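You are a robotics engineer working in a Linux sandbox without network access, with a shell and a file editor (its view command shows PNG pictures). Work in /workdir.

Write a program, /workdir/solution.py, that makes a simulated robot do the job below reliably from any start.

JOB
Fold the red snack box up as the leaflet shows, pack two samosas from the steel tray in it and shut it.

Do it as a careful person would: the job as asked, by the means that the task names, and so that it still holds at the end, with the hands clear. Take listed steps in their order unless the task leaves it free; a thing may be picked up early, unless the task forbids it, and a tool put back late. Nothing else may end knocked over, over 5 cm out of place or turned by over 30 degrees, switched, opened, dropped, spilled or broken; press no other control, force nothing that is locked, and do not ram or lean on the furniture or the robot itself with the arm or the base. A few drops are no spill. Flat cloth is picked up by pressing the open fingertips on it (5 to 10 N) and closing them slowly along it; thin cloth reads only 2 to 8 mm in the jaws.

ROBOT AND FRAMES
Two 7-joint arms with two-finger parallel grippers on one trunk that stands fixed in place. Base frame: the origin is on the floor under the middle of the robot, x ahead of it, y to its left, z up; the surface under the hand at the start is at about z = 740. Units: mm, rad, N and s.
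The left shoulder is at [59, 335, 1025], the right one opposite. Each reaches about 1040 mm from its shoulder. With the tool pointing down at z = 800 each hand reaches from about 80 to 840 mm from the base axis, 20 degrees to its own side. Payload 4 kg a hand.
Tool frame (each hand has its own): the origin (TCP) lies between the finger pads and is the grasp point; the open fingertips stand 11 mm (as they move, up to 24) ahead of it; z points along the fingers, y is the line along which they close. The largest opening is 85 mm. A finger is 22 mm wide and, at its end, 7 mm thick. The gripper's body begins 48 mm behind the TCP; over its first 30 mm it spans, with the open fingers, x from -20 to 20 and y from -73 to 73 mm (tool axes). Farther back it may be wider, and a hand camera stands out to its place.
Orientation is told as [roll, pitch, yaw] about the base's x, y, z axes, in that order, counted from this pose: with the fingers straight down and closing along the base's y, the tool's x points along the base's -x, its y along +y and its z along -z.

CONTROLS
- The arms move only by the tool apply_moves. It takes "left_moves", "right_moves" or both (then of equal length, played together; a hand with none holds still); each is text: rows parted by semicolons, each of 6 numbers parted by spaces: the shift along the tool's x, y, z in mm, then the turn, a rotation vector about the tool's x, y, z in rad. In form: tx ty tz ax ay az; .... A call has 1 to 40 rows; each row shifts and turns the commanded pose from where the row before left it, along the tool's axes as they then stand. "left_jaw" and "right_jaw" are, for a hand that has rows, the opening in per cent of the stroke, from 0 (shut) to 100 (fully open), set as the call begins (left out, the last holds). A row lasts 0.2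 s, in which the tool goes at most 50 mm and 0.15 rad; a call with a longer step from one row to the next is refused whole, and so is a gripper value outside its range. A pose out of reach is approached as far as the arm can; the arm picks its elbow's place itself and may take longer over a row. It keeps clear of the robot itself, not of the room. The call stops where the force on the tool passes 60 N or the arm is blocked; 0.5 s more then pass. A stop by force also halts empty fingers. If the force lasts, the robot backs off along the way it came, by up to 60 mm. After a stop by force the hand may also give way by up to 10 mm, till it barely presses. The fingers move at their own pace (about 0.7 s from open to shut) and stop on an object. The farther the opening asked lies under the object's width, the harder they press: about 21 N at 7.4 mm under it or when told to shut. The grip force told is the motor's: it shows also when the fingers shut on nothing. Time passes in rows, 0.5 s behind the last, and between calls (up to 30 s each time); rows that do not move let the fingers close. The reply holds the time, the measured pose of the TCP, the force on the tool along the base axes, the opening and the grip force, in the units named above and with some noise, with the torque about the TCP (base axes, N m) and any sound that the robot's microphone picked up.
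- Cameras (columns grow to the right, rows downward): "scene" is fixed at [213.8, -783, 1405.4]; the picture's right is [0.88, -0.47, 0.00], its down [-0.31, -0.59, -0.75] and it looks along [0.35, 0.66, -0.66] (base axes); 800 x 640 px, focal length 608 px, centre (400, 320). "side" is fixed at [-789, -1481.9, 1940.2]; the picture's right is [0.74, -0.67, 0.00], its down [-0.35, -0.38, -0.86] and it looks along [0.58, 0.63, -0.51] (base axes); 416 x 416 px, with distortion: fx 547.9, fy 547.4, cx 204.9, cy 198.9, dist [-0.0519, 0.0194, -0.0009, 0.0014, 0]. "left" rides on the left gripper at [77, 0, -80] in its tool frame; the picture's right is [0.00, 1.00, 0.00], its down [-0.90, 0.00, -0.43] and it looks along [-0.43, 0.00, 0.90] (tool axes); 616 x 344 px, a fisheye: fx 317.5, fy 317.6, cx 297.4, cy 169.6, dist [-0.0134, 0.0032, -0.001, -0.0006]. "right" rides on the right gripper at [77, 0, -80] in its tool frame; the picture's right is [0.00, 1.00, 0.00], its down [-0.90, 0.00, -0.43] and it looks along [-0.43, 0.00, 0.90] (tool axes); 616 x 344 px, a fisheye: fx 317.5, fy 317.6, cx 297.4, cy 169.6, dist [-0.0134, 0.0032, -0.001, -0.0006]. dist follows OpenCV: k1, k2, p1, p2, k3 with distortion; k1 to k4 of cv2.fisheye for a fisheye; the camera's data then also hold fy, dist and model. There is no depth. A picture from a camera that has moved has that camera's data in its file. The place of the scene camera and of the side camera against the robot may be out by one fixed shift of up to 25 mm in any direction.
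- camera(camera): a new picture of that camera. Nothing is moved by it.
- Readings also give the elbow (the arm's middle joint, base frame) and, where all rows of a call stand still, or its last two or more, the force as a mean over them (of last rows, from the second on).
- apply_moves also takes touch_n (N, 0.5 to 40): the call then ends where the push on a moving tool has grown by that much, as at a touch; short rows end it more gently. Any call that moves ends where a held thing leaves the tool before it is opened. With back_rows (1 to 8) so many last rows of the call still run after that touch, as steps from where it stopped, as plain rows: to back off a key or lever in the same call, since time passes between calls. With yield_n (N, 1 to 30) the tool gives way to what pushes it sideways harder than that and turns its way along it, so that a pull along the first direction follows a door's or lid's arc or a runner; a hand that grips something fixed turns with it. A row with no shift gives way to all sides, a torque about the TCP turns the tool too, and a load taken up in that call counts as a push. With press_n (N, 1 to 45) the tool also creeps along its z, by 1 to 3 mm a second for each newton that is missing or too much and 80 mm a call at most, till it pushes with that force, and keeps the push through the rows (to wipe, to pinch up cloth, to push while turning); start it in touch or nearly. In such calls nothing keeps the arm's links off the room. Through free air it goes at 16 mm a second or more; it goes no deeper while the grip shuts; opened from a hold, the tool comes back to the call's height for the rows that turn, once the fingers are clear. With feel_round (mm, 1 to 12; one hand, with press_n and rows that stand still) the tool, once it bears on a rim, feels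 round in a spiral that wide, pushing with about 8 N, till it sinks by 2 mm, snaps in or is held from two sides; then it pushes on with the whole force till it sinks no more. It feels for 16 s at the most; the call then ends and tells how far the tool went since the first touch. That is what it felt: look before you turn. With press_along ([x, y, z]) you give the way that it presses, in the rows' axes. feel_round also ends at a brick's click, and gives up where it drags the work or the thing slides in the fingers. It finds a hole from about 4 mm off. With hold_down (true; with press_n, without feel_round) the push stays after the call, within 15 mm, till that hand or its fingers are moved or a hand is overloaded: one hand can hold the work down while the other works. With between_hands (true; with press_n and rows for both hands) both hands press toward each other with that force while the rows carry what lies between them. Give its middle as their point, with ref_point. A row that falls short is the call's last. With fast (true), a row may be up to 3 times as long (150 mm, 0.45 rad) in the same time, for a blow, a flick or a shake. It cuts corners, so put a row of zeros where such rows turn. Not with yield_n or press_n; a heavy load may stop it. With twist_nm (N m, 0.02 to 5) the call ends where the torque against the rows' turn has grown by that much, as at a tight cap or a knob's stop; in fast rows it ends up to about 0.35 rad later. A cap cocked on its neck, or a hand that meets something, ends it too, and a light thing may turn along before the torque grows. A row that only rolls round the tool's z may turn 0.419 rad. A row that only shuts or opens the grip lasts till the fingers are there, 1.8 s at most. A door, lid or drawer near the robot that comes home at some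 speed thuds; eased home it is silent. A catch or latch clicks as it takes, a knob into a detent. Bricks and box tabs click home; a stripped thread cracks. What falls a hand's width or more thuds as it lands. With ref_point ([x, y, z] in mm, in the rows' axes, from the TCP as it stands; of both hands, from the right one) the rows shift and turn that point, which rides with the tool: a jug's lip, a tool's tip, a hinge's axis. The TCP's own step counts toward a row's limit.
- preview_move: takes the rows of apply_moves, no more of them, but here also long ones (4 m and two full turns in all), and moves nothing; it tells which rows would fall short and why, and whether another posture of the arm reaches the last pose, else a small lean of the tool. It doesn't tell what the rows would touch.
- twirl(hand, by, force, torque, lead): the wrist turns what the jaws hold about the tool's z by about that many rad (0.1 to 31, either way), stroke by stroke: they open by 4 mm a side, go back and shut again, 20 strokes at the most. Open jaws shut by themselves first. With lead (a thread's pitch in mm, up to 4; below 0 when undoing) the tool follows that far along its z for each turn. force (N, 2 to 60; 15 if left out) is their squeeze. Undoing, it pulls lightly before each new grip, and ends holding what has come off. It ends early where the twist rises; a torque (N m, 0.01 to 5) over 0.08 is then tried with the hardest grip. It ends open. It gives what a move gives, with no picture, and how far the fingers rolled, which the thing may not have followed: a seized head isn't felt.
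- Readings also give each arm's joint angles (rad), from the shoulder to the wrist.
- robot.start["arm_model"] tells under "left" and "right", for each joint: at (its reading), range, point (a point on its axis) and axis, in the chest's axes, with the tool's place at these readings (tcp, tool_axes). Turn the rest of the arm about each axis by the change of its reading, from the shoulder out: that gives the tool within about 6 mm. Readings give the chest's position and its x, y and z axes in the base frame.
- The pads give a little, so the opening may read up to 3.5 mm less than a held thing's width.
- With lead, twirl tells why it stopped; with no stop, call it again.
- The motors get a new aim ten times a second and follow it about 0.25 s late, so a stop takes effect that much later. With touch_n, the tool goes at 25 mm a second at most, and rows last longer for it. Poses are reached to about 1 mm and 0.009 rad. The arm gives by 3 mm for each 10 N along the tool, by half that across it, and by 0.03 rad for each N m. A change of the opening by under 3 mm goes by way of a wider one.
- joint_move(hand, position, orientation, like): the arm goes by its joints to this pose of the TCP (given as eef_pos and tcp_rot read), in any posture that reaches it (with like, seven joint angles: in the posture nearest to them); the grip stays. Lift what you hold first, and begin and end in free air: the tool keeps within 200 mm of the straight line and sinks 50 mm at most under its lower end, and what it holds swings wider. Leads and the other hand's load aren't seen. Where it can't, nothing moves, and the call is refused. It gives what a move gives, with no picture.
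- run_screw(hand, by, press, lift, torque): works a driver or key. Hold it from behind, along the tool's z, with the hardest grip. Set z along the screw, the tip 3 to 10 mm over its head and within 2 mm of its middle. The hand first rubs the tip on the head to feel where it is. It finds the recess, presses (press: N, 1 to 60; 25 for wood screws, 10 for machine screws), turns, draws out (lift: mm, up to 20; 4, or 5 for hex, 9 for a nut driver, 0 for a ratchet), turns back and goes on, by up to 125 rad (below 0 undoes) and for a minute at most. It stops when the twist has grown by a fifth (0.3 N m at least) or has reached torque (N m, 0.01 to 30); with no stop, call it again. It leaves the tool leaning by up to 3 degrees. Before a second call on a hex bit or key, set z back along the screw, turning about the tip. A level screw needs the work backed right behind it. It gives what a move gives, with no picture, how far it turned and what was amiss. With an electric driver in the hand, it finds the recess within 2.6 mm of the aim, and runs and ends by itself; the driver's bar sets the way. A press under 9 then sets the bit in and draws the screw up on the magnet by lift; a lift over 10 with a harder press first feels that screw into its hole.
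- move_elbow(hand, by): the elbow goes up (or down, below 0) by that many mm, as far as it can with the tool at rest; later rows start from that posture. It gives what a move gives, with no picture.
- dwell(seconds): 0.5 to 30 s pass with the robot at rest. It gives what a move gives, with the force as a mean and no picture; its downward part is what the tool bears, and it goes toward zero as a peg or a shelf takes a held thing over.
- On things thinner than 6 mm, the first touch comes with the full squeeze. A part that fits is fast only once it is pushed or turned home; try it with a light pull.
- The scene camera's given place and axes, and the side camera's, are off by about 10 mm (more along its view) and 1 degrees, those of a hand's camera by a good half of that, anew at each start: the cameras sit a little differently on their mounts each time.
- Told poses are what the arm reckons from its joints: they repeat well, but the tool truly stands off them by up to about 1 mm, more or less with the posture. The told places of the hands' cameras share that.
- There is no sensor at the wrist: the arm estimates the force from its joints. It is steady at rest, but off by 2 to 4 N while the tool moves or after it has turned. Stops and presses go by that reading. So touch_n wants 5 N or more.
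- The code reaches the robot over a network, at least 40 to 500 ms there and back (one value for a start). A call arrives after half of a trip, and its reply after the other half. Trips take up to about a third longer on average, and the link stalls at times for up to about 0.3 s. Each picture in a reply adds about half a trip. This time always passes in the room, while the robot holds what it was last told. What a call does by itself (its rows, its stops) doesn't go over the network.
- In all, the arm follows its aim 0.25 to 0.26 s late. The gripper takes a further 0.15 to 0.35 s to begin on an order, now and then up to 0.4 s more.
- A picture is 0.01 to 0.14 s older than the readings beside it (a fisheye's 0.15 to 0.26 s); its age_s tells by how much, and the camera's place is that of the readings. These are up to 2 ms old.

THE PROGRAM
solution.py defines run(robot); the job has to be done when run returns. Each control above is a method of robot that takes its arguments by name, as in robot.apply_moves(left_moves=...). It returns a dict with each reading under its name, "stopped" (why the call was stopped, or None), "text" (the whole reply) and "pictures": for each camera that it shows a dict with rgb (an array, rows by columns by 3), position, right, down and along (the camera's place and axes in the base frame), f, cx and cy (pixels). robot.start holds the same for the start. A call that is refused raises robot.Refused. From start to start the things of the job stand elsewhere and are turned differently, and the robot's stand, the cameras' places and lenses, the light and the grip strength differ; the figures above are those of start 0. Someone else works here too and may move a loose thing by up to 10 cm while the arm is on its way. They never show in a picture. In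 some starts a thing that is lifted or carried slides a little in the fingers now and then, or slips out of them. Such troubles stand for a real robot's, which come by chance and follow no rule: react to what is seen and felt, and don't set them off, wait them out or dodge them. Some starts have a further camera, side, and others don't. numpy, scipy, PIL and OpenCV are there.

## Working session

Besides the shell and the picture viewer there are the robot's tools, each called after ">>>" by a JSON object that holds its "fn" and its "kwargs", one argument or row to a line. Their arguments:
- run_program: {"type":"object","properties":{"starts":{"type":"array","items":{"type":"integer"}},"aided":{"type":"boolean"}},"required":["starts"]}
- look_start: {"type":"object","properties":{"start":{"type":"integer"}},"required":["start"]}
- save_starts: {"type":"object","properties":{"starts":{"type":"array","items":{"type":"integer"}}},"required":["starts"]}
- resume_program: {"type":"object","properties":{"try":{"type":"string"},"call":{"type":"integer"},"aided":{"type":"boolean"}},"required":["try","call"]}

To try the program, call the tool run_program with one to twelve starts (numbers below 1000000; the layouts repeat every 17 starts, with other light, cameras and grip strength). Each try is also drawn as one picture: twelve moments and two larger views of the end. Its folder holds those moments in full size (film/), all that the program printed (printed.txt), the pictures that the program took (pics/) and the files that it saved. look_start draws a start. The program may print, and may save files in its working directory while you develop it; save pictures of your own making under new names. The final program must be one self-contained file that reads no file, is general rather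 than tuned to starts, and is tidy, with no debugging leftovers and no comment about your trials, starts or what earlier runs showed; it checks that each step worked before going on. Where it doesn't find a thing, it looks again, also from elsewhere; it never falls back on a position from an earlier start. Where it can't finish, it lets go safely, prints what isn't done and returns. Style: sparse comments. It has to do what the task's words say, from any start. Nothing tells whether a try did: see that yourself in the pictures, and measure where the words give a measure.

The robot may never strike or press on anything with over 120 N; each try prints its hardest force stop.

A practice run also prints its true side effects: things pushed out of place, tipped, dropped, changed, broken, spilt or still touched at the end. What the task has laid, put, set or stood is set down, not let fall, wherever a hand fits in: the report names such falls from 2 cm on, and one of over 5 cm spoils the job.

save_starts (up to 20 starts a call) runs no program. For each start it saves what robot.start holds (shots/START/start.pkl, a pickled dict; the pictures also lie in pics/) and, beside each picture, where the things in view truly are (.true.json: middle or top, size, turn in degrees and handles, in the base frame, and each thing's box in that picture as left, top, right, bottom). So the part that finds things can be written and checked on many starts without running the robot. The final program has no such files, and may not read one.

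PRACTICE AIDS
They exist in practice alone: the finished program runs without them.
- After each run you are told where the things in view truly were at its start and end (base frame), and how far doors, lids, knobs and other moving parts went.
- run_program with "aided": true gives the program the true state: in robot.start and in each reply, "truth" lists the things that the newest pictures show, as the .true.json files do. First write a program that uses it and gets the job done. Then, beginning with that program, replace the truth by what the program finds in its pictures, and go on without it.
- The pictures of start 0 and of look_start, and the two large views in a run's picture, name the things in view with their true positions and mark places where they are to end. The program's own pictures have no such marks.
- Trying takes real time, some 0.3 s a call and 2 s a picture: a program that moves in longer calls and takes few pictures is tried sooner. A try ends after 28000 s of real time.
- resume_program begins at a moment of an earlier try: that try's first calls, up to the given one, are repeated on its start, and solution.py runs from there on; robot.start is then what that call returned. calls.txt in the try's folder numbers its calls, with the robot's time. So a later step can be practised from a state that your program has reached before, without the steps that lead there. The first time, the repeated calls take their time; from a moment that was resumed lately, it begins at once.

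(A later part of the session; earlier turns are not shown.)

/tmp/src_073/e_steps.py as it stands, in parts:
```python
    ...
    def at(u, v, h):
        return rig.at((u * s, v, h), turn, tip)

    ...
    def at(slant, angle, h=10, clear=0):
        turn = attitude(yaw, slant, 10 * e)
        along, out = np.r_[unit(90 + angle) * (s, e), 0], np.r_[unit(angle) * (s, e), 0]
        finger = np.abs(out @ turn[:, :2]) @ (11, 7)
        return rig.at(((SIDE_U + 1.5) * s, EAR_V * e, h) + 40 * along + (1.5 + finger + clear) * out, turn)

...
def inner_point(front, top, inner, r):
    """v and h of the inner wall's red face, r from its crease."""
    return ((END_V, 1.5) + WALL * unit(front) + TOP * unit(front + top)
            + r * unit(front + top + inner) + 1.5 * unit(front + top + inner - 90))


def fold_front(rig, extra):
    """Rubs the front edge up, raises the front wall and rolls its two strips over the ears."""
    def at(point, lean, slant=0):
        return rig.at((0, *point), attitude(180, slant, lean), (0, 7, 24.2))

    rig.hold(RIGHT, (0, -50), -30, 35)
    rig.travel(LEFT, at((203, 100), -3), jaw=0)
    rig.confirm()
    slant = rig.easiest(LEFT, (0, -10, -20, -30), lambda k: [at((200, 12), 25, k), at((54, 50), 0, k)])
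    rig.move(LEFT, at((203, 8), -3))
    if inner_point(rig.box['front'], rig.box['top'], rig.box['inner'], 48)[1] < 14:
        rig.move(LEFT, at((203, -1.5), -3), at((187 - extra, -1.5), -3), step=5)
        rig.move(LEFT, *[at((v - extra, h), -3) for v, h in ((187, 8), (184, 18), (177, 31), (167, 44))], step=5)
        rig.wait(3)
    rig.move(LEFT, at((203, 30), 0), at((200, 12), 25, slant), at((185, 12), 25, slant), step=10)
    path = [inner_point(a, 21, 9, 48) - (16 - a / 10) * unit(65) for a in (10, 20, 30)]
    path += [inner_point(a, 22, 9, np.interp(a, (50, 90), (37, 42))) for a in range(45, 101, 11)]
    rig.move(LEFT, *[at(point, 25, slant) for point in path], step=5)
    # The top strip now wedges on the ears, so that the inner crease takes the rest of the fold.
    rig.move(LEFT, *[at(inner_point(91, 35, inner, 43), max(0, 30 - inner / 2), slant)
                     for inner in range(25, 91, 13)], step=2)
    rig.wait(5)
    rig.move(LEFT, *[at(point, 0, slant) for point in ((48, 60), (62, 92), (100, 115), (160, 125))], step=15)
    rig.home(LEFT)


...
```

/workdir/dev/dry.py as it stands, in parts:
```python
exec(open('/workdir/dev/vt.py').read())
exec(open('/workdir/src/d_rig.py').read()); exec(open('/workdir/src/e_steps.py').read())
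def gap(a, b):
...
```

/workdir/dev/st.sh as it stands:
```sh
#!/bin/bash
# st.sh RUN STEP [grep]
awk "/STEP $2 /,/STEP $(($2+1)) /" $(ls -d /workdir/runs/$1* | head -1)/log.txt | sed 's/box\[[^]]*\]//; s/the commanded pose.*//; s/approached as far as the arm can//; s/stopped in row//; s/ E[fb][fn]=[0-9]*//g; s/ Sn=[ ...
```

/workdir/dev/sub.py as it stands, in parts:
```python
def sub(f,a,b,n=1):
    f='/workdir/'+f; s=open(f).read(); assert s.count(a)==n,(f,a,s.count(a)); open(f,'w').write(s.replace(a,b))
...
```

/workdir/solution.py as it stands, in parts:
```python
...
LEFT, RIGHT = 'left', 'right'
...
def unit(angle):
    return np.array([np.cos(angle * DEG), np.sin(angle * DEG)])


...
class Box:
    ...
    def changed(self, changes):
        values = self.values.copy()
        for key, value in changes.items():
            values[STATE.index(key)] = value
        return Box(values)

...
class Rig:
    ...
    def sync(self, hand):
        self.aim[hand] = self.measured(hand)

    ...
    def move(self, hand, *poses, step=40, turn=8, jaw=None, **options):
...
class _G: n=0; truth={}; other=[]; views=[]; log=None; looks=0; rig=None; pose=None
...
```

```bash
cd /workdir; for r in $(ls runs | grep -E '^07[13]_'); do echo "== $r"; dev/st.sh $r 6 130 | grep -E 'fold_front:8(2[6-9]|3[0-2])' | head -6 | sed 's/fold_front://'; done | head -150
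```

```text
== 071_start1011
172 827 l[-1. 60. 85.] F[-1.  4.  1.] o0 Sf=77 F=92 T=32 I=13  
173 829 l[-0. 50. 53.] F[-4. -1. 22.] o0 Sf=81 T=28 I=69  
174 831 l[-1. 56. 35.] F[-1. -0.  3.] o0 Sf=85 F=90 T=43 I=87  
175 832 l[ -0. 167. 125.] F[-2.  1.  0.] o0 Sf=80 F=52 T=22 I=47  
== 071_start2045
== 071_start2048
171 827 l[-0. 59. 86.] F[-0.  2.  1.] o0 Sf=77 F=92 T=35 I=11  
172 829 l[-1. 54. 39.] F[-1. -1.  8.] o0 Sf=83 F=90 T=32 I=88  
173 831 l[-0. 56. 35.] F[ 1. -1.  3.] o0 Sf=84 T=36 I=94  
174 832 l[ -0. 166. 125.] F[-0. -0. -0.] o0 Sf=81 F=51 T=21 I=53  
== 071_start2049
171 827 l[-1. 60. 86.] F[-0.  4. -0.] o0 F=92 T=30 I=14  
172 829 l[-0. 55. 38.] F[ 1. -3.  7.] o0 F=90 T=35 I=88 Sf=83  
173 831 l[-0. 56. 36.] F[ 1. -1.  5.] o0 T=38 I=91  
174 832 l[ -1. 167. 126.] F[ 0. -0. -1.] o0 F=52 T=20 I=52 Sf=81  
== 071_start2050
171 827 l[ 1. 60. 85.] F[-2.  2.  0.] o0 Sf=78 F=92 T=33 I=11  
172 829 l[ 1. 55. 38.] F[-3. -3.  5.] o0 Sf=84 F=90 T=38 I=84  
173 831 l[ 1. 55. 35.] F[-2. -3.  3.] o0 Sf=84 T=43  
174 832 l[  0. 167. 126.] F[-2. -1. -1.] o0 Sf=82 F=51 T=24 I=48  
== 071_start2051
171 827 l[ 1. 60. 86.] F[2. 3. 1.] o0 Sf=78 I=12 T=32 F=92  
172 829 l[ 1. 54. 40.] F[-0. -1. 11.] o0 Sf=82 I=90 T=27 F=91  
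173 831 l[ 1. 56. 35.] F[ 0. -1.  4.] o0 Sf=84 I=95 T=34 F=90  
174 832 l[ -0. 167. 126.] F[-0. -2. -2.] o0 Sf=82 I=54 T=19 F=51  
== 071_start2052
171 827 l[-0. 60. 86.] F[ 1.  2. -0.] o0 Sf=78 I=11 F=92 T=32  
172 829 l[-0. 51. 47.] F[-2. -3. 17.] o0 Sf=82 I=78 T=26  
173 831 l[-1. 56. 36.] F[ 0. -2.  3.] o0 Sf=84 I=84 F=89 T=42  
174 832 l[  1. 166. 126.] F[-1.  1. -1.] o0 Sf=82 I=47 F=52 T=23  
== 071_start2053
171 827 l[-0. 60. 87.] F[1. 3. 1.] o0 Sf=77 F=92 T=32 I=9  
172 829 l[ 0. 52. 51.] F[-4. -2. 31.] o0 Sf=82 T=30 I=69  
173 831 l[ 0. 57. 36.] F[ 1. -1.  4.] o0 Sf=85 F=89 T=50 I=79  
174 832 l[ -0. 167. 127.] F[ 1. -1.  0.] o0 Sf=81 F=52 T=25 I=43  
== 071_start2054
158 827 l[-1. 60. 85.] F[-3.  4.  1.] o0 Sf=77 F=92 T=32 I=11  
159 829 l[-0. 52. 49.] F[-7. -2. 29.] o0 Sf=82 T=23 I=80  
160 831 l[ 0. 57. 35.] F[-2. -2.  3.] o0 Sf=84 F=89 T=42 I=89  
161 832 l[  1. 167. 125.] F[-3. -2. -1.] o0 Sf=81 F=52 T=22 I=50  
== 071_start2055
158 827 l[ 0. 61. 86.] F[-0.  4.  2.] o0 F=93 T=29 I=9  
159 829 l[ 0. 50. 48.] F[-3. -6. 17.] o0 Sf=86 F=91 T=46 I=56  
160 831 l[ 0. 56. 36.] F[-2. -1.  3.] o0 Sf=87 F=87 T=71  
161 832 l[  0. 167. 127.] F[ 0. -0.  0.] o0 Sf=82 F=52 T=40 I=30  
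== 071_start2056
171 827 l[ 1. 60. 86.] F[-2.  5.  0.] o0 Sf=78 F=92 T=34 I=8  
172 829 l[ 1. 51. 49.] F[-4. -2. 22.] o0 Sf=82 T=26 I=75  
173 831 l[ 1. 55. 36.] F[-1.  1.  2.] o0 Sf=84 F=88 T=46 I=82  
174 832 l[  1. 167. 126.] F[-3.  1. -4.] o0 Sf=81 F=52 T=24 I=46  
== 071_start2065
171 827 l[-0. 60. 86.] F[-1.  2.  1.] o0 I=12 Sf=78 T=33 F=92  
172 829 l[-0. 55. 38.] F[-2. -1.  5.] o0 I=81 Sf=84 T=44 F=90  
173 831 l[-0. 56. 36.] F[-1. -1.  3.] o0 I=84 T=45  
174 832 l[ -1. 166. 125.] F[ 0. -1.  0.] o0 I=48 Sf=81 T=24 F=51  
== 073_start125109
167 826 l[  1. 201.  -0.] F[-2.  8.  2.] o0   
168 827 l[  1. 180.  45.] F[-0.  9.  3.] o0 I=15 F=8 T=30  
169 828 l[  1. 179.  45.] F[-0.  7.  2.] o0 F=7 T=32  
170 829 l[  1. 197.  10.] F[-2.  9.  0.] o0 I=0 F=-0 T=13  
171 832 l[ 1. 59. 86.] F[-1.  0.  0.] o0 I=-1  
187 826 l[  2. 208.  -0.] F[-2. 21.  7.] o0   
== 073_start151372
180 826 l[  0. 200.  -0.] F[-3. 13.  4.] o0   
181 827 l[  0. 179.  45.] F[-1.  8.  4.] o0 F=3 T=36 I=15  
182 828 l[  1. 178.  45.] F[-1.  8.  4.] o0 T=38  
183 829 l[  1. 198.  10.] F[-2. 12.  4.] o0 F=-0 T=17 I=3  
184 832 l[ 0. 60. 86.] F[0. 4. 1.] o0 F=92 T=32 I=11  
== 073_start165945
168 826 l[  0. 200.  -0.] F[-4.  9.  3.] o0   
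169 827 l[  1. 179.  46.] F[-2.  8.  3.] o0 F=4 T=35 I=16  
170 828 l[  1. 178.  45.] F[-1.  6.  2.] o0 F=3 T=36  
171 829 l[ -1. 199.   9.] F[-5. 11.  5.] o0 F=-0 T=15 I=3  
172 832 l[-0. 61. 86.] F[-2.  5.  0.] o0 Sf=77 F=92 T=32 I=13  
== 073_start223655
180 826 l[  0. 200.  -0.] F[2. 8. 3.] o0   
181 827 l[  0. 179.  45.] F[2. 7. 5.] o0 I=15 F=4 T=35  
182 828 l[  0. 178.  45.] F[2. 6. 5.] o0 F=3 T=36  
183 829 l[  0. 199.   9.] F[-1. 11.  2.] o0 I=3 F=-0 T=15  
184 832 l[-0. 60. 85.] F[1. 5. 0.] o0 I=12 Sf=78 F=92 T=32  
== 073_start313978
167 826 l[  0. 201.   0.] F[-4. 11.  5.] o0   
168 827 l[  1. 178.  46.] F[-0.  6.  2.] o0 I=14 T=36 F=6  
169 828 l[  1. 177.  46.] F[0. 5. 2.] o0 T=37  
170 829 l[ -0. 198.  10.] F[-3. 13.  4.] o0 I=3 T=17 F=-0  
171 832 l[ 0. 60. 87.] F[-1.  1.  0.] o0 I=10 T=33 F=92  
== 073_start388897
167 826 l[  1. 201.  -0.] F[-2. 10.  4.] o0   
168 827 l[  0. 179.  45.] F[-2.  5.  2.] o0 I=16 T=38 F=2  
169 828 l[  1. 178.  45.] F[-2.  5.  3.] o0 T=40  
170 829 l[  0. 199.   9.] F[-3. 12.  3.] o0 I=4 T=18 F=-0  
171 832 l[-0. 59. 85.] F[ 0.  3. -1.] o0 I=11 T=34 F=92  
== 073_start492253
167 826 l[  1. 200.   0.] F[-1.  7.  4.] o0   
168 827 l[  0. 178.  45.] F[-1.  4.  3.] o0 F=5 I=15 T=36  
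169 828 l[  0. 178.  45.] F[-1.  3.  2.] o0 T=37  
170 829 l[ -0. 198.   9.] F[-2.  9.  4.] o0 F=-0 I=3 T=17  
171 832 l[ 1. 59. 86.] F[-1.  0. -1.] o0 Sf=78 F=92 I=10 T=33  
== 073_start498419
180 826 l[  0. 200.  -0.] F[-1. 12.  5.] o0   
181 827 l[ -0. 177.  44.] F[-4.  7.  2.] o0 I=16 F=5 T=36  
182 828 l[ -0. 177.  45.] F[-4.  7.  2.] o0   
183 829 l[ -0. 198.  10.] F[-2. 13.  5.] o0 I=4 F=-0 T=18  
184 832 l[-0. 60. 86.] F[0. 4. 2.] o0 Sf=77 I=12 F=92 T=31  
== 073_start584513
167 826 l[  0. 201.  -0.] F[ 3. 14.  7.] o0   
168 827 l[ -0. 178.  45.] F[4. 9. 5.] o0 I=14 T=37 F=5  
169 828 l[ -0. 178.  45.] F[4. 9. 4.] o0 T=38  
170 829 l[  1. 198.  11.] F[ 0. 15.  7.] o0 I=3 T=18 F=-0  
171 832 l[ 0. 60. 86.] F[0. 4. 2.] o0 Sf=78 I=10 T=33 F=92  
== 073_start663101
167 826 l[  0. 201.   0.] F[-2. 10.  5.] o0   
168 827 l[ -0. 179.  44.] F[-1.  6.  3.] o0 F=5 T=34 I=16  
169 828 l[ -0. 178.  44.] F[-1.  5.  3.] o0 T=35  
170 829 l[ -1. 199.   9.] F[-1. 13.  4.] o0 F=-0 T=16 I=5  
171 832 l[-0. 60. 85.] F[1. 4. 2.] o0 Sf=77 F=92 T=31 I=12  
== 073_start73073
167 826 l[  0. 202.  -0.] F[-1. 11.  5.] o0   
168 827 l[  0. 178.  45.] F[-1.  7.  4.] o0 F=5 T=39 I=14  
169 828 l[  0. 177.  45.] F[-1.  6.  4.] o0 F=4 T=41  
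170 829 l[ -0. 199.  10.] F[-3. 14.  4.] o0 F=-0 T=20 I=1  
171 832 l[-1. 60. 86.] F[-3.  5.  0.] o0 F=92 T=35 I=7  
== 073_start854505
167 826 l[  0. 201.  -0.] F[-3.  9.  6.] o0   
168 827 l[  1. 179.  44.] F[-3.  7.  3.] o0 F=5 T=36 I=14  
169 828 l[  1. 178.  44.] F[-3.  6.  2.] o0 T=37  
170 829 l[  1. 198.   9.] F[-4. 12.  4.] o0 F=-0 T=17 I=2  
171 832 l[ 1. 59. 86.] F[-4.  3.  2.] o0 Sf=78 F=92 T=33 I=11  
```

```bash
cd /workdir; cat mk.py; ls dev; cat dev/hook*.py 2>/dev/null | head -120
```

```text
#!/usr/bin/env python3
"""mk.py final | mk.py [last] | mk.py RUN STEP [last]  (prints the call to resume from)"""
import sys,glob,base64,re,py_compile
src=''.join(open(f).read() for f in sorted(glob.glob('/workdir/src/*.py')))
a=sys.argv[1:]
if a!=['final']:
    saved,first,call=None,0,0
    if len(a)>=2:
        run=sorted(glob.glob('/workdir/runs/%s*'%a[0]),key=len)[0]; first=int(a[1]); a=a[2:]
        saved=base64.b64encode(open(run+'/state%02d.pkl'%first,'rb').read()).decode()
        call=int(re.search(r'STEP %d call (\d+)'%first,open(run+'/log.txt').read())[1]); print('resume',run.split('/')[-1],call)
    src+=open('/workdir/dev/debug.py').read()+'SAVED,FIRST,LAST,CALL=%r,%d,%d,%d\n'%(saved,first,int(a[0]) if a else 99,call)
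open('/workdir/solution.py','w').write(src); py_compile.compile('/workdir/solution.py',doraise=True)
base.py
cam.py
debug.py
dry.py
geo0.py
kin.py
lk.py
m.py
moved.py
poses.npy
reg.py
regs.py
relook.py
sheet.py
st.sh
steps.py
sub.py
sup.py
t1.py
t10.py
t2.py
t3.py
t4.py
t5.py
t6.py
t7.py
t8.py
t9.py
vt.py
```

```bash
cd /workdir; cat dev/debug.py; cat dev/sub.py
```

```text
# ================= dev only
import pickle as _pk, base64 as _b64, traceback as _tb
np.set_printoptions(precision=1, suppress=True, linewidth=200)
_TN={'left side':('side',1),'right side':('side',-1),'left front ear':('ear',1,1),'right front ear':('ear',-1,1),'left back ear':('ear',1,-1),'right back ear':('ear',-1,-1),'front wall':'front','wall top':'top','inner wall':'inner','back wall':'back','lid':'lid','left lid wing':('wing',1),'right lid wing':('wing',-1),'lid flap':'flap'}
_SH=dict(zip(_TN.values(),'Sf Sn Eff Efn Ebf Ebn F T I B Lid Wf Wn Tk'.split()))
_GEO={'back wall':(0,-91.6),'front wall':(0,91.6),'left side':(96.5,0),'right side':(-96.5,0)}
class _G: n=0; truth={}; other=[]; views=[]; log=None; looks=0; rig=None; pose=None
def _out(*a):
    _G.log.write(' '.join(map(str,a))+'\n'); _G.log.flush()
def _take(r):
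    if 'truth' not in r: return
    T={t['name'][14:]:t for t in r['truth'] if t['name'].startswith('red snack')}
    _G.other=[t for t in r['truth'] if not t['name'].startswith('red snack')]
    for k,t in T.items():
        if k in _TN: _G.truth[_TN[k]]=t['now']
    if '' in T:
        A=np.array([(0,0)]+[_GEO[k] for k in _GEO if k in T],float); P=np.array([T['']['centre'][:2]]+[T[k]['pivot'][:2] for k in _GEO if k in T],float)
        a=A-A.mean(0);p=P-P.mean(0)
        th=np.arctan2((a[:,0]*p[:,1]-a[:,1]*p[:,0]).sum(),(a*p).sum())/DEG if len(A)>2 else T['']['yaw']%360-180
        _G.pose=np.r_[P.mean(0)-rz(th)[:2,:2]@A.mean(0),th]; _G.tilt=T['']['tilt']
class _Proxy:
    def __init__(s,r): s.r=r; s.start=r.start; s.Refused=r.Refused; _take(r.start)
    def __getattr__(s,k):
        def f(**kw):
            _G.n+=1; old=dict(_G.truth); r=getattr(s.r,k)(**kw); _take(r); g=_G.rig
            msg=[l[:160] for l in r['text'].split('\n') if not l.startswith(('t:','left_','right_','chest','left joints','right joints','taken','stops so far')) and 'as much as was asked' not in l]
            if k!='camera' and g.box is not None:
                h=LEFT if 'left_moves' in kw or kw.get('hand')==LEFT else RIGHT if 'right_moves' in kw or kw.get('hand')==RIGHT else _G.hand
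                _G.hand=h; p,R=tool_pose(r,h); fr=_tb.extract_stack(); who=[x for x in fr if x.name not in ('f','play','move','shift','jaw','travel','wait','note','<lambda>')][-1]
                ch=' '.join('%s=%.0f'%(_SH[q],v) for q,v in _G.truth.items() if abs(v-old.get(q,0))>0.7)
                d='' if _G.pose is None else 'box%s%s'%(np.r_[g.box.local(np.r_[_G.pose[:2],0])[:2],_G.pose[2]-g.box['turn']],' tilt%s'%_G.tilt if _G.tilt else '')
                _out('  #%d %s:%d %s%s F%s o%.0f'%(_G.n,who.name,who.lineno,h[0],g.box.local(p+R@(0,0,tip_length(r[h+'_opening']))).round(),(np.array(r[h+'_contact_force'])@g.box.axes).round(),r[h+'_opening']),ch,d,*msg,k if k=='joint_move' else '')
            elif msg: _out('  #%d'%_G.n,*msg)
            return r
        return f
_G.hand=RIGHT
def _report(rig,tag):
    b=rig.box; s='LOOK #%d %s'%(_G.n,tag)
    if _G.pose is not None: s+=' err%s'%(b.values[:3]-_G.pose)
    s+=' '+' '.join('%s=%.0f%s'%(_SH[k],b[k],'(%.0f)'%_G.truth[k] if k in _G.truth and abs(_G.truth[k]-b[k])>2.5 else '') for k in _SH if abs(b[k])>3 or abs(_G.truth.get(k,0))>3)
    for f in _G.fits:
        if f.box is rig.box: s+=' sup %.2f/%d'%(f.support(),f.agreeing)
    _G.fits=[]
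    _out(s)
_G.fits=[]; _fi=Fit.__init__
def _f(s,*a,**k): _fi(s,*a,**k); _G.fits.append(s)
Fit.__init__=_f
_view=Rig.view
def _v(s,c):
    v=_view(s,c); _G.views.append((c,v.picture,{k:x for k,x in s.reading.items() if k not in('pictures','truth','arm_model')})); return v
Rig.view=_v
def _dump(rig,**kw):
    _pk.dump(dict(views=_G.views,mounts=rig.mounts,box=rig.box.values,truth=dict(_G.truth),pose=_G.pose,other=_G.other,**kw),open('look%03d.pkl'%_G.n,'wb')); _G.views=[]
_look=Rig.look
def _l(s,expected=None,others=(),views=()):
    before=s.box.values
    try: return _look(s,expected,others,views)
    finally: _dump(s,before=before,expected=expected,others=others); _report(s,'*' if expected else '')
Rig.look=_l
_survey=survey
def survey(rig):
    try: return _survey(rig)
    finally: _dump(rig); _report(rig,'survey %s'%rig.box.values[:3]); _out(rig.mounts)
_handy=best_push
def best_push(box,c):
    p=_handy(box,c); q=pushed(box,p[None]); _out('PLACE',box.values[:3],p,q[0],c(np.r_[box.values[None,:3],q])); return p
_seen=samosas_seen
def samosas_seen(rig,*a,**k):
    r=_seen(rig,*a,**k); _dump(rig,args=a)
    _out('SAMOSAS #%d'%_G.n,[(p,q) for p,q in r],'true',[(np.array(t['centre'])+np.r_[8.6*unit(t['yaw']-90),0],(t['yaw']+90)%120,t['tilt']) for t in _G.other if t['name']=='samosa']); return r
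_retreat=retreat
def retreat(rig):
    _out('RETREAT',_tb.format_exc().strip().split('\n')[-1]); print('retreat at',_G.n); _retreat(rig)
_perform=perform
def perform(rig,e):
    k=[x.name for x in plan()].index(e.name)
    if k<FIRST: return
    if k>LAST: return
    _pk.dump({q:(v.values if q=='box' else v) for q,v in vars(rig).items() if q not in('robot','fit','reading')},open('state%02d.pkl'%k,'wb'))
    _out('STEP %d call %d %s t=%.0f'%(k,_G.n,e.name,rig.reading['t']))
    def wrapped(*a):
        if a[-1]: _out('RETRY',k); print('retry',e.name,a[1:])
        return e.act(*a)
    _perform(rig,e._replace(act=wrapped))
_init=Rig.__init__
def _i(s,robot):
    if 'left_eef_pos' not in robot.start: robot.start=robot.dwell(seconds=0.5)
    _init(s,robot); _G.rig=s
    if SAVED:
        vars(s).update(_pk.loads(_b64.b64decode(SAVED))); s.box=Box(s.box)
Rig.__init__=_i
_run=run
def run(robot):
    global survey,make_room
    _G.log=open('log.txt','w'); _G.n=CALL; p=_Proxy(robot); _G.rig=type('x',(),dict(box=None))
    if SAVED: survey=make_room=lambda *a:None
    _run(p); _out('END',_G.n,{_SH[k]:v for k,v in _G.truth.items()})
def sub(f,a,b,n=1):
    f='/workdir/'+f; s=open(f).read(); assert s.count(a)==n,(f,a,s.count(a)); open(f,'w').write(s.replace(a,b))
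def cut(f,a,b,new):
    f='/workdir/'+f; s=open(f).read(); i=s.index(a); j=s.index(b,i) if b else len(s); open(f,'w').write(s[:i]+new+s[j:])
```

```bash
cd /workdir; python3 - <<'E'
exec(open('dev/sub.py').read())
sub('src/e_steps.py',"""    rig.move(LEFT, at((203, 30), 0), at((200, 12), 25, slant), at((185, 12), 25, slant), step=10)
    path = [inner_point(a, 21, 9, 48) - (16 - a / 10) * unit(65) for a in (10, 20, 30)]
    path += [inner_point(a, 22, 9, np.interp(a, (50, 90), (37, 42))) for a in range(45, 101, 11)]
""","""    rig.move(LEFT, at((203, 30), 0), at((200, 9), 25, slant), at((185, 9), 25, slant), step=10)
    # A top crease that has been bent before gives way further till the front wall follows.
    top = 42 if extra else 21
    path = [inner_point(a, top, 9, 48) - (16 - a / 10) * unit(65) for a in (10, 20, 30)]
    path += [inner_point(a, np.interp(a, (45, 100), (top, 22)), 9, np.interp(a, (50, 90), (37, 42)))
             for a in range(45, 101, 11)]
""")
E
./mk.py 073_start125109 6 7
cat >> solution.py <<'E'
CALL=181
_act=fold_front
def fold_front(rig,extra):
    if not hasattr(_G,'once'):
        _G.once=1; rig.sync(LEFT); rig.box=rig.box.changed(dict(front=3,top=9,inner=-4))
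    _act(rig,min(extra+3,6))
E
```

```text
resume 073_start125109 161
```

>>> {"fn": "resume_program", "kwargs": {
  "try": "073_start125109",
  "call": 181,
  "aided": true
}}

```text
start 125109: the program ran to its end; ended at 552 s after 70 calls; force stops 0; side effects: none; picture: runs/074_start125109/film.png
truly, at the start (base frame, mm): red snack box middle [481.0, -151.0, 741.0], turned 161.0 degrees; samosa middle [358.0, 136.0, 753.0], turned -32.0 degrees; red snack box inside top [480.0, -152.0, 743.0], turned 161.0 degrees; samosa middle [416.0, 195.0, 753.0], turned 128.0 degrees; red snack box back wall middle [443.0, -261.0, 741.0], turned to -0.0 degrees (shut 90.0, open 0.0); red snack box left back ear middle [558.0, -299.0, 741.0], turned to 0.0 degrees (shut 90.0, open 0.0); red snack box left side middle [596.0, -190.0, 741.0], turned to 0.0 degrees (shut 90.0, open 0.0); steel tray middle [388.0, 165.0, 745.0], turned -44.0 degrees; red snack box right back ear middle [329.0, -221.0, 741.0], turned to 0.0 degrees (shut 90.0, open 0.0); leaflet middle [757.0, -223.0, 873.0], turned -101.0 degrees; red snack box right side middle [366.0, -111.0, 741.0], turned to 0.0 degrees (shut 90.0, open 0.0); red snack box lid middle [407.0, -366.0, 741.0], turned to 0.0 degrees (shut 90.0, open 0.0); red snack box inner wall middle [537.0, 12.0, 741.0], turned to -0.0 degrees (shut 90.0, open 0.0); red snack box front wall middle [519.0, -41.0, 741.0], turned to -0.0 degrees (shut 90.0, open 0.0); red snack box left lid wing middle [511.0, -405.0, 741.0], turned to 0.0 degrees (shut 90.0, open 0.0); red snack box left front ear middle [634.0, -79.0, 741.0], turned to -0.0 degrees (shut 90.0, open 0.0)
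truly, at the end (base frame, mm): red snack box middle [472.0, -148.0, 741.0], turned 171.0 degrees; samosa middle [358.0, 136.0, 753.0], turned -32.0 degrees; red snack box inside top [471.0, -150.0, 743.0], turned 171.0 degrees; samosa middle [416.0, 195.0, 753.0], turned 128.0 degrees; red snack box wall top middle [486.0, -61.0, 790.0], turned to 94.8 degrees (shut 90.0, open 0.0); red snack box right front ear middle [420.0, -50.0, 766.0], turned to 89.6 degrees (shut 90.0, open 0.0); red snack box front wall middle [487.0, -57.0, 766.0], turned to 89.5 degrees (shut 90.0, open 0.0); red snack box inner wall middle [485.0, -64.0, 766.0], turned to 84.3 degrees (shut 90.0, open 0.0); red snack box right back ear middle [390.0, -221.0, 766.0], turned to 95.8 degrees (shut 90.0, open 0.0); red snack box lid middle [435.0, -372.0, 742.0], turned to -0.0 degrees (shut 90.0, open 0.0); red snack box left front ear middle [552.0, -72.0, 766.0], turned to 89.6 degrees (shut 90.0, open 0.0); red snack box right lid wing middle [325.0, -358.0, 742.0], turned to 0.1 degrees (shut 90.0, open 0.0); red snack box back wall middle [453.0, -263.0, 742.0], turned to 0.0 degrees (shut 90.0, open 0.0); red snack box right side middle [376.0, -132.0, 766.0], turned to 89.8 degrees (shut 90.0, open 0.0); red snack box left back ear middle [526.0, -246.0, 766.0], turned to 89.7 degrees (shut 90.0, open 0.0); red snack box lid flap middle [418.0, -477.0, 742.0], turned to 0.1 degrees (shut 90.0, open 0.0)
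truly, parts that move: red snack box back wall turns from 90 (shut) to 0 (open) degrees: -0 at the start, -1.2 to 0.4 on the way, 0 at the end; red snack box left back ear turns from 90 (shut) to 0 (open) degrees: 0 at the start, -7 to 154.4 on the way, 89.7 at the end; red snack box left side turns from 90 (shut) to 0 (open) degrees: 0 at the start, 0 to 138 on the way, 89.8 at the end; red snack box right back ear turns from 90 (shut) to 0 (open) degrees: 0 at the start, -12.4 to 163.4 on the way, 95.8 at the end; red snack box right side turns from 90 (shut) to 0 (open) degrees: 0 at the start, 0 to 140.5 on the way, 89.8 at the end; red snack box lid turns from 90 (shut) to 0 (open) degrees: 0 at the start, -0.4 to 0 on the way, -0 at the end; red snack box inner wall turns from 90 (shut) to 0 (open) degrees: -0 at the start, -0.9 to 109.3 on the way, 84.3 at the end; red snack box front wall turns from 90 (shut) to 0 (open) degrees: -0 at the start, -0.1 to 90 on the way, 89.5 at the end
The box is folded, holds two samosas and is shut.
```

```bash
cd /workdir; dev/st.sh 074_start125109 6 150 | head -40; dev/st.sh 074_start125109 7 150 | head -60
```

```text
STEP 6 call 181 roll the front wall t=404
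182 fold_front:821 l[  0. 210. 100.] F[ 1.  1. -1.] o0 I=-1  
LOOK #185  err[ 0.3 -1.2  0.1] Sf=79(90)(96) F=3(-0) T=9(12) I=-4(-1) sup 0.87/193
186 fold_front:824 l[  1. 209.   8.] F[-1.  0.  1.] o0   
187 fold_front:826 l[  2. 206.  -0.] F[-3. 21.  6.] o0   
188 fold_front:827 l[  1. 174.  45.] F[2. 5. 1.] o0 F=7 T=50 I=13  
189 fold_front:828 l[  1. 174.  45.] F[2. 4. 1.] o0   
190 fold_front:829 l[  1. 192.   6.] F[-1.  2. -2.] o0 F=1 T=27 I=2  
191 fold_front:835 l[ 0. 60. 87.] F[-1.  2. -1.] o0 Sf=77 F=88 T=42 I=6  
192 fold_front:837 l[ 1. 54. 39.] F[-2. -3.  7.] o0 Sf=90 F=86 T=92 I=23  
193 fold_front:839 l[ 1. 54. 38.] F[ 0. -3.  5.] o0 T=94 I=24  
194 fold_front:840 l[ -0. 167. 127.] F[-0.  0. -0.] o0 Sf=81 F=50 T=54 I=11  
LOOK #201 * err[ 0.8 -0.3  0.1] Sf=83(81)(96) F=50 T=34(54) I=31(11) sup 0.82/263
STEP 7 call 201 lock the front wall t=454
STEP 7 call 201 lock the front wall t=454
202 lock_front:875 l[-48. 185. 110.] F[-1.  0. -1.] o50   
LOOK #205  err[-0.4  0.6  0.2] Sf=82(81)(96) F=50 T=33(54) I=31(11) sup 0.78/145
206 lock_front:877 l[-49. 170.  52.] F[ 0.  0. -0.] o50   
207 lock_front:878 l[-49.  74.  46.] F[0. 3. 2.] o51 Sf=82 F=89 T=64 I=15  
208 pinch:859 l[-49.  75.  41.] F[-2.  4.  2.] o46 Sf=87 F=85 T=79 I=19  
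209 pinch:859 l[-50.  75.  37.] F[0. 2. 0.] o41 Sf=89 F=87 T=89   2 (left hand): the held thing left the tool; 
210 pinch:859 l[-48.  75.  37.] F[-2.  3.  2.] o40   
211 pinch:859 l[-48.  76.  36.] F[0. 2. 2.] o37 T=94 I=18   2 (left hand): the held thing left the tool; 
212 pinch:859 l[-48.  76.  32.] F[-1.  1.  4.] o37 F=90 T=97 I=21  
213 pinch:859 l[-48.  77.  30.] F[-2.  1.  6.] o33 T=98 I=29  
214 pinch:859 l[-48.  79.  26.] F[-1.  1.  5.] o27 T=97 I=44  
215 pinch:859 l[-47.  82.  23.] F[-1.  0.  3.] o22 I=57  
216 pinch:859 l[-47.  83.  22.] F[-2.  1.  4.] o20 F=89 I=61  
217 pinch:859 l[-48.  84.  23.] F[-2. -1.  4.] o20 T=95 I=65  
218 shut:863 l[-48.  84.  24.] F[-2. -0. 11.] o19 I=66  
219 pinch:859 l[-48.  79.  26.] F[-1. -1. -0.] o32 Sf=89 F=87 T=81 I=56  
220 pinch:859 l[-47.  76.  34.] F[ 1.  4. -2.] o42 Sf=87 F=84 T=70 I=47  
221 pinch:859 l[-48.  85.  37.] F[ 1. -4.  3.] o42 F=83 T=67 I=52  
222 pinch:859 l[-48.  86.  34.] F[-0. -5.  3.] o38 Sf=88 F=84 T=64 I=66  
223 pinch:859 l[-48.  86.  29.] F[ 1. -5.  1.] o32 Sf=89 F=86 T=70 I=75  
224 pinch:859 l[-48.  90.  24.] F[-0. -5. -1.] o27 F=88 T=81 I=82  
225 lock_front:884 l[-48.  91.  24.] F[-0. -4. -1.] o27 T=83  
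226 pinch:859 l[-48.  83.  31.] F[-1.  1. -0.] o37 F=86 T=74 I=58  
227 pinch:859 l[-48.  78.  31.] F[-1.  3.  1.] o38 F=85 T=71 I=56  
228 pinch:859 l[-48.  79.  28.] F[-0.  3.  1.] o33 F=87 T=72 I=64  
229 pinch:859 l[-49.  81.  24.] F[-2.  2.  1.] o27 F=88 T=76 I=71  
230 pinch:859 l[-48.  83.  22.] F[-1. -1.  1.] o23 T=80 I=75  
231 pinch:859 l[-48.  84.  20.] F[-1. -1.  2.] o18 T=83 I=81  
232 pinch:859 l[-48.  85.  20.] F[-1. -3.  3.] o17 T=81 I=86  
233 shut:863 l[-48.  86.  21.] F[-2. -3.  6.] o16 T=79 I=88  
235 lock_front:889 r[73. 85. 70.] F[ 3. -2. -2.] o0 F=90 T=71 I=109  
236 lock_front:891 r[72. 84. 53.] F[-1. -3. 24.] o0 T=73 I=108  
237 lock_front:892 l[-47.  89.  21.] F[-1.  0. -1.] o13 Sf=89 T=90 I=89  heard: click, click 
238 lock_front:896 r[73. 85. 50.] F[-2. -4. 27.] o0 T=92 I=87  tilt1 
239 lock_front:897 r[73. 85. 50.] F[-2. -4. 26.] o0 T=95 I=84  tilt1 
240 lock_front:898 r[ 81.  62. 101.] F[ 2. -2. -5.] o0 B=0  
242 lock_front:900 l[-47.  89.  24.] F[ 0.  0. -2.] o50   
LOOK #251 * err[-0.7 -1.2  0.5] Sf=90(96) F=88 T=91(95) I=92(84) sup 0.92/688
END 251 {'B': 0.0, 'Ebn': 95.8, 'Ebf': 89.7, 'Sn': 89.8, 'Sf': 89.8, 'Lid': -0.0, 'Eff': 89.6, 'Efn': 89.6, 'F': 89.5, 'Wf': 0.0, 'Wn': 0.1, 'T': 94.8
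```

```bash
cd /workdir; rm -rf /tmp/src_075; cp -r src /tmp/src_075; ./mk.py final; wc solution.py; grep -nE 'truth|open\(|pickle|print' solution.py; python3 -m pyflakes solution.py 2>&1 | head; awk 'length>120' solution.py | wc -l
```

```text
 1406  8341 63286 solution.py
1401:        print('The box is folded, holds two samosas and is shut.')
1406:        print('Stopped: %s. Not done: %s.' % (trouble, ', '.join(step.name for step in steps)))
python3.13: No module named pyflakes
0
```

>>> {"fn": "run_program", "kwargs": {
  "starts": [1013,1014,1015,1016,1017,1018,1019,1021,1025,1026,1028,1029]
}}

```text
start 1013: the program ran to its end; ended at 988 s after 451 calls; force stops 0; side effects: none; picture: runs/075_start1013/film.png
truly, at the start (base frame, mm): red snack box middle [538.0, -154.0, 741.0], turned 141.0 degrees; samosa middle [449.0, 198.0, 753.0], turned -63.0 degrees; red snack box inside top [537.0, -155.0, 743.0], turned 141.0 degrees; samosa middle [517.0, 246.0, 753.0], turned 137.0 degrees; steel tray middle [481.0, 223.0, 745.0], turned 125.0 degrees; red snack box right side middle [443.0, -78.0, 741.0], turned to 0.0 degrees (shut 90.0, open 0.0); red snack box right back ear middle [371.0, -169.0, 741.0], turned to 0.0 degrees (shut 90.0, open 0.0); red snack box right front ear middle [517.0, 13.0, 741.0], turned to -0.0 degrees (shut 90.0, open 0.0); red snack box back wall middle [465.0, -245.0, 741.0], turned to -0.0 degrees (shut 90.0, open 0.0); red snack box front wall middle [611.0, -63.0, 741.0], turned to -0.0 degrees (shut 90.0, open 0.0); red snack box right lid wing middle [307.0, -265.0, 741.0], turned to 0.0 degrees (shut 90.0, open 0.0); red snack box wall top middle [628.0, -41.0, 741.0], turned to -0.0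 degrees (shut 90.0, open 0.0); red snack box lid middle [396.0, -331.0, 741.0], turned to 0.0 degrees (shut 90.0, open 0.0); red snack box inner wall middle [645.0, -20.0, 741.0], turned to -0.0 degrees (shut 90.0, open 0.0); red snack box left side middle [633.0, -230.0, 741.0], turned to 0.0 degrees (shut 90.0, open 0.0); red snack box left back ear middle [560.0, -320.0, 741.0], turned to 0.0 degrees (shut 90.0, open 0.0)
truly, at the end (base frame, mm): red snack box middle [490.0, -140.0, 741.0], turned 179.0 degrees; samosa middle [522.0, -159.0, 752.0], turned 122.0 degrees; red snack box inside top [490.0, -142.0, 743.0], turned 179.0 degrees; samosa middle [459.0, -136.0, 752.0], turned -62.0 degrees; red snack box wall top middle [491.0, -51.0, 791.0], turned to 87.6 degrees (shut 90.0, open 0.0); red snack box right front ear middle [424.0, -51.0, 766.0], turned to 89.6 degrees (shut 90.0, open 0.0); red snack box front wall middle [491.0, -48.0, 766.0], turned to 89.4 degrees (shut 90.0, open 0.0); red snack box lid flap middle [491.0, -60.0, 768.0], turned to 86.5 degrees (shut 90.0, open 0.0); red snack box inner wall middle [491.0, -55.0, 767.0], turned to 91.6 degrees (shut 90.0, open 0.0); red snack box back wall middle [489.0, -233.0, 766.0], turned to 87.4 degrees (shut 90.0, open 0.0); red snack box lid middle [490.0, -147.0, 789.0], turned to 93.2 degrees (shut 90.0, open 0.0); red snack box right back ear middle [421.0, -228.0, 766.0], turned to 89.5 degrees (shut 90.0, open 0.0); red snack box left front ear middle [559.0, -52.0, 766.0], turned to 89.6 degrees (shut 90.0, open 0.0); red snack box right lid wing middle [398.0, -143.0, 770.0], turned to 89.2 degrees (shut 90.0, open 0.0); red snack box right side middle [394.0, -139.0, 766.0], turned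 to 90.7 degrees (shut 90.0, open 0.0); red snack box left back ear middle [559.0, -229.0, 766.0], turned to 89.4 degrees (shut 90.0, open 0.0)
truly, parts that move: red snack box right side turns from 90 (shut) to 0 (open) degrees: 0 at the start, 0 to 140.8 on the way, 90.7 at the end; red snack box right back ear turns from 90 (shut) to 0 (open) degrees: 0 at the start, -13 to 153.9 on the way, 89.5 at the end; red snack box right front ear turns from 90 (shut) to 0 (open) degrees: -0 at the start, -13 to 135.3 on the way, 89.6 at the end; red snack box back wall turns from 90 (shut) to 0 (open) degrees: -0 at the start, -2.1 to 90.5 on the way, 87.4 at the end; red snack box front wall turns from 90 (shut) to 0 (open) degrees: -0 at the start, -0.1 to 91.9 on the way, 89.4 at the end; red snack box right lid wing turns from 90 (shut) to 0 (open) degrees: 0 at the start, 0 to 158.9 on the way, 89.2 at the end; red snack box wall top turns from 90 (shut) to 0 (open) degrees: -0 at the start, -0 to 91.5 on the way, 87.6 at the end; red snack box lid turns from 90 (shut) to 0 (open) degrees: 0 at the start, -1 to 93.2 on the way, 93.2 at the end
The box is folded, holds two samosas and is shut.

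start 1014: the program ran to its end; ended at 899 s after 440 calls; force stops 0; side effects: none; picture: runs/075_start1014/film.png
truly, at the start (base frame, mm): red snack box middle [384.0, -157.0, 741.0], turned -164.0 degrees; samosa middle [341.0, 180.0, 753.0], turned -93.0 degrees; red snack box inside top [384.0, -159.0, 743.0], turned -164.0 degrees; samosa middle [421.0, 158.0, 753.0], turned 67.0 degrees; steel tray middle [382.0, 167.0, 745.0], turned -105.0 degrees; red snack box left front ear middle [469.0, -12.0, 741.0], turned to -0.0 degrees (shut 90.0, open 0.0); red baby t-shirt middle [673.0, 267.0, 760.0], its own corners (two of the hem, then the upper outer ends) [[629.0, 288.0, 741.0], [661.0, 285.0, 742.0], [611.0, 298.0, 743.0], [704.0, 213.0, 741.0]], the middle of its top edge [680.0, 336.0, 742.0], 28% lying open; red snack box left back ear middle [532.0, -236.0, 741.0], turned to 0.0 degrees (shut 90.0, open 0.0); red snack box back wall middle [415.0, -269.0, 741.0], turned to -0.0 degrees (shut 90.0, open 0.0); red snack box inner wall middle [338.0, 8.0, 741.0], turned to 0.0 degrees (shut 90.0, open 0.0); red snack box left side middle [501.0, -125.0, 741.0], turned to 0.0 degrees (shut 90.0, open 0.0); red snack box wall top middle [345.0, -19.0, 741.0], turned to -0.0 degrees (shut 90.0, open 0.0); red snack box left lid wing middle [553.0, -350.0, 741.0], turned to 0.0 degrees (shut 90.0, open 0.0); leaflet middle [750.0, -184.0, 873.0], turned -83.0 degrees; red snack box front wall middle [353.0, -45.0, 741.0], turned to -0.0 degrees (shut 90.0, open 0.0); red snack box lid middle [445.0, -376.0, 741.0], turned to 0.0 degrees (shut 90.0, open 0.0)
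truly, at the end (base frame, mm): red snack box middle [428.0, -157.0, 741.0], turned -177.0 degrees; samosa middle [460.0, -152.0, 752.0], turned 62.0 degrees; red snack box inside top [428.0, -159.0, 743.0], turned -177.0 degrees; samosa middle [397.0, -178.0, 752.0], turned -118.0 degrees; red snack box wall top middle [424.0, -69.0, 791.0], turned to 90.1 degrees (shut 90.0, open 0.0); red snack box right front ear middle [356.0, -73.0, 766.0], turned to 89.6 degrees (shut 90.0, open 0.0); red snack box front wall middle [423.0, -66.0, 766.0], turned to 89.4 degrees (shut 90.0, open 0.0); red snack box lid flap middle [424.0, -77.0, 768.0], turned to 86.1 degrees (shut 90.0, open 0.0); red snack box inner wall middle [424.0, -73.0, 766.0], turned to 89.3 degrees (shut 90.0, open 0.0); red snack box back wall middle [433.0, -250.0, 766.0], turned to 87.5 degrees (shut 90.0, open 0.0); red snack box right back ear middle [364.0, -249.0, 766.0], turned to 89.4 degrees (shut 90.0, open 0.0); red snack box lid middle [429.0, -165.0, 789.0], turned to 93.3 degrees (shut 90.0, open 0.0); red snack box left front ear middle [491.0, -66.0, 766.0], turned to 89.6 degrees (shut 90.0, open 0.0); red snack box right lid wing middle [340.0, -166.0, 770.0], turned to 99.4 degrees (shut 90.0, open 0.0); red snack box right side middle [332.0, -163.0, 766.0], turned to 89.4 degrees (shut 90.0, open 0.0); red snack box left back ear middle [502.0, -242.0, 766.0], turned to 89.4 degrees (shut 90.0, open 0.0)
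truly, parts that move: red snack box left front ear turns from 90 (shut) to 0 (open) degrees: -0 at the start, -9.1 to 139.1 on the way, 89.6 at the end; red snack box left back ear turns from 90 (shut) to 0 (open) degrees: 0 at the start, -9.1 to 154.8 on the way, 89.4 at the end; red snack box back wall turns from 90 (shut) to 0 (open) degrees: -0 at the start, -0.7 to 90.5 on the way, 87.5 at the end; red snack box inner wall turns from 90 (shut) to 0 (open) degrees: 0 at the start, 0 to 121.7 on the way, 89.3 at the end; red snack box left side turns from 90 (shut) to 0 (open) degrees: 0 at the start, 0 to 139 on the way, 89.4 at the end; red snack box wall top turns from 90 (shut) to 0 (open) degrees: -0 at the start, -0 to 95 on the way, 90.1 at the end; red snack box left lid wing turns from 90 (shut) to 0 (open) degrees: 0 at the start, 0 to 162.4 on the way, 95.1 at the end; red snack box front wall turns from 90 (shut) to 0 (open) degrees: -0 at the start, -0.1 to 91.8 on the way, 89.4 at the end
The box is folded, holds two samosas and is shut.

start 1015: the program ran to its end; ended at 920 s after 443 calls; force stops 0; side effects: none; picture: runs/075_start1015/film.png
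truly, at the start (base frame, mm): red snack box middle [404.0, -208.0, 741.0], turned 178.0 degrees; samosa middle [395.0, 133.0, 753.0], turned 48.0 degrees; red snack box inside top [404.0, -210.0, 743.0], turned 178.0 degrees; samosa middle [327.0, 180.0, 753.0], turned -112.0 degrees; red snack box left back ear middle [522.0, -327.0, 741.0], turned to 0.0 degrees (shut 90.0, open 0.0); red snack box left lid wing middle [508.0, -441.0, 741.0], turned to 0.0 degrees (shut 90.0, open 0.0); red snack box back wall middle [401.0, -324.0, 741.0], turned to -0.0 degrees (shut 90.0, open 0.0); red snack box lid middle [397.0, -435.0, 741.0], turned to 0.0 degrees (shut 90.0, open 0.0); red snack box left side middle [525.0, -211.0, 741.0], turned to 0.0 degrees (shut 90.0, open 0.0); leaflet middle [694.0, -152.0, 873.0], turned -90.0 degrees; red snack box lid flap middle [395.0, -542.0, 741.0], turned to 0.0 degrees (shut 90.0, open 0.0); steel tray middle [361.0, 155.0, 745.0], turned -124.0 degrees; red snack box inner wall middle [409.0, -36.0, 741.0], turned to 0.0 degrees (shut 90.0, open 0.0); red snack box right back ear middle [280.0, -320.0, 741.0], turned to 0.0 degrees (shut 90.0, open 0.0); red snack box right lid wing middle [286.0, -435.0, 741.0], turned to 0.0 degrees (shut 90.0, open 0.0); red snack box wall top middle [408.0, -64.0, 741.0], turned to -0.0 degrees (shut 90.0, open 0.0)
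truly, at the end (base frame, mm): red snack box middle [415.0, -211.0, 741.0], turned -177.0 degrees; samosa middle [447.0, -202.0, 752.0], turned 61.0 degrees; red snack box inside top [415.0, -213.0, 743.0], turned -177.0 degrees; red snack box wall top middle [411.0, -123.0, 791.0], turned to 89.9 degrees (shut 90.0, open 0.0); red snack box right front ear middle [344.0, -126.0, 766.0], turned to 89.6 degrees (shut 90.0, open 0.0); red snack box front wall middle [411.0, -119.0, 766.0], turned to 89.4 degrees (shut 90.0, open 0.0); red snack box lid flap middle [412.0, -131.0, 768.0], turned to 86.3 degrees (shut 90.0, open 0.0); red snack box inner wall middle [411.0, -126.0, 766.0], turned to 89.4 degrees (shut 90.0, open 0.0); red snack box back wall middle [419.0, -304.0, 766.0], turned to 87.5 degrees (shut 90.0, open 0.0); red snack box right back ear middle [350.0, -303.0, 766.0], turned to 89.4 degrees (shut 90.0, open 0.0); red snack box lid middle [415.0, -218.0, 789.0], turned to 93.2 degrees (shut 90.0, open 0.0); red snack box left front ear middle [479.0, -120.0, 766.0], turned to 89.6 degrees (shut 90.0, open 0.0); red snack box right lid wing middle [325.0, -219.0, 770.0], turned to 94.0 degrees (shut 90.0, open 0.0); red snack box right side middle [318.0, -215.0, 766.0], turned to 89.4 degrees (shut 90.0, open 0.0); red snack box left back ear middle [488.0, -297.0, 766.0], turned to 89.4 degrees (shut 90.0, open 0.0); red snack box left lid wing middle [506.0, -211.0, 770.0], turned to 93.8 degrees (shut 90.0, open 0.0)
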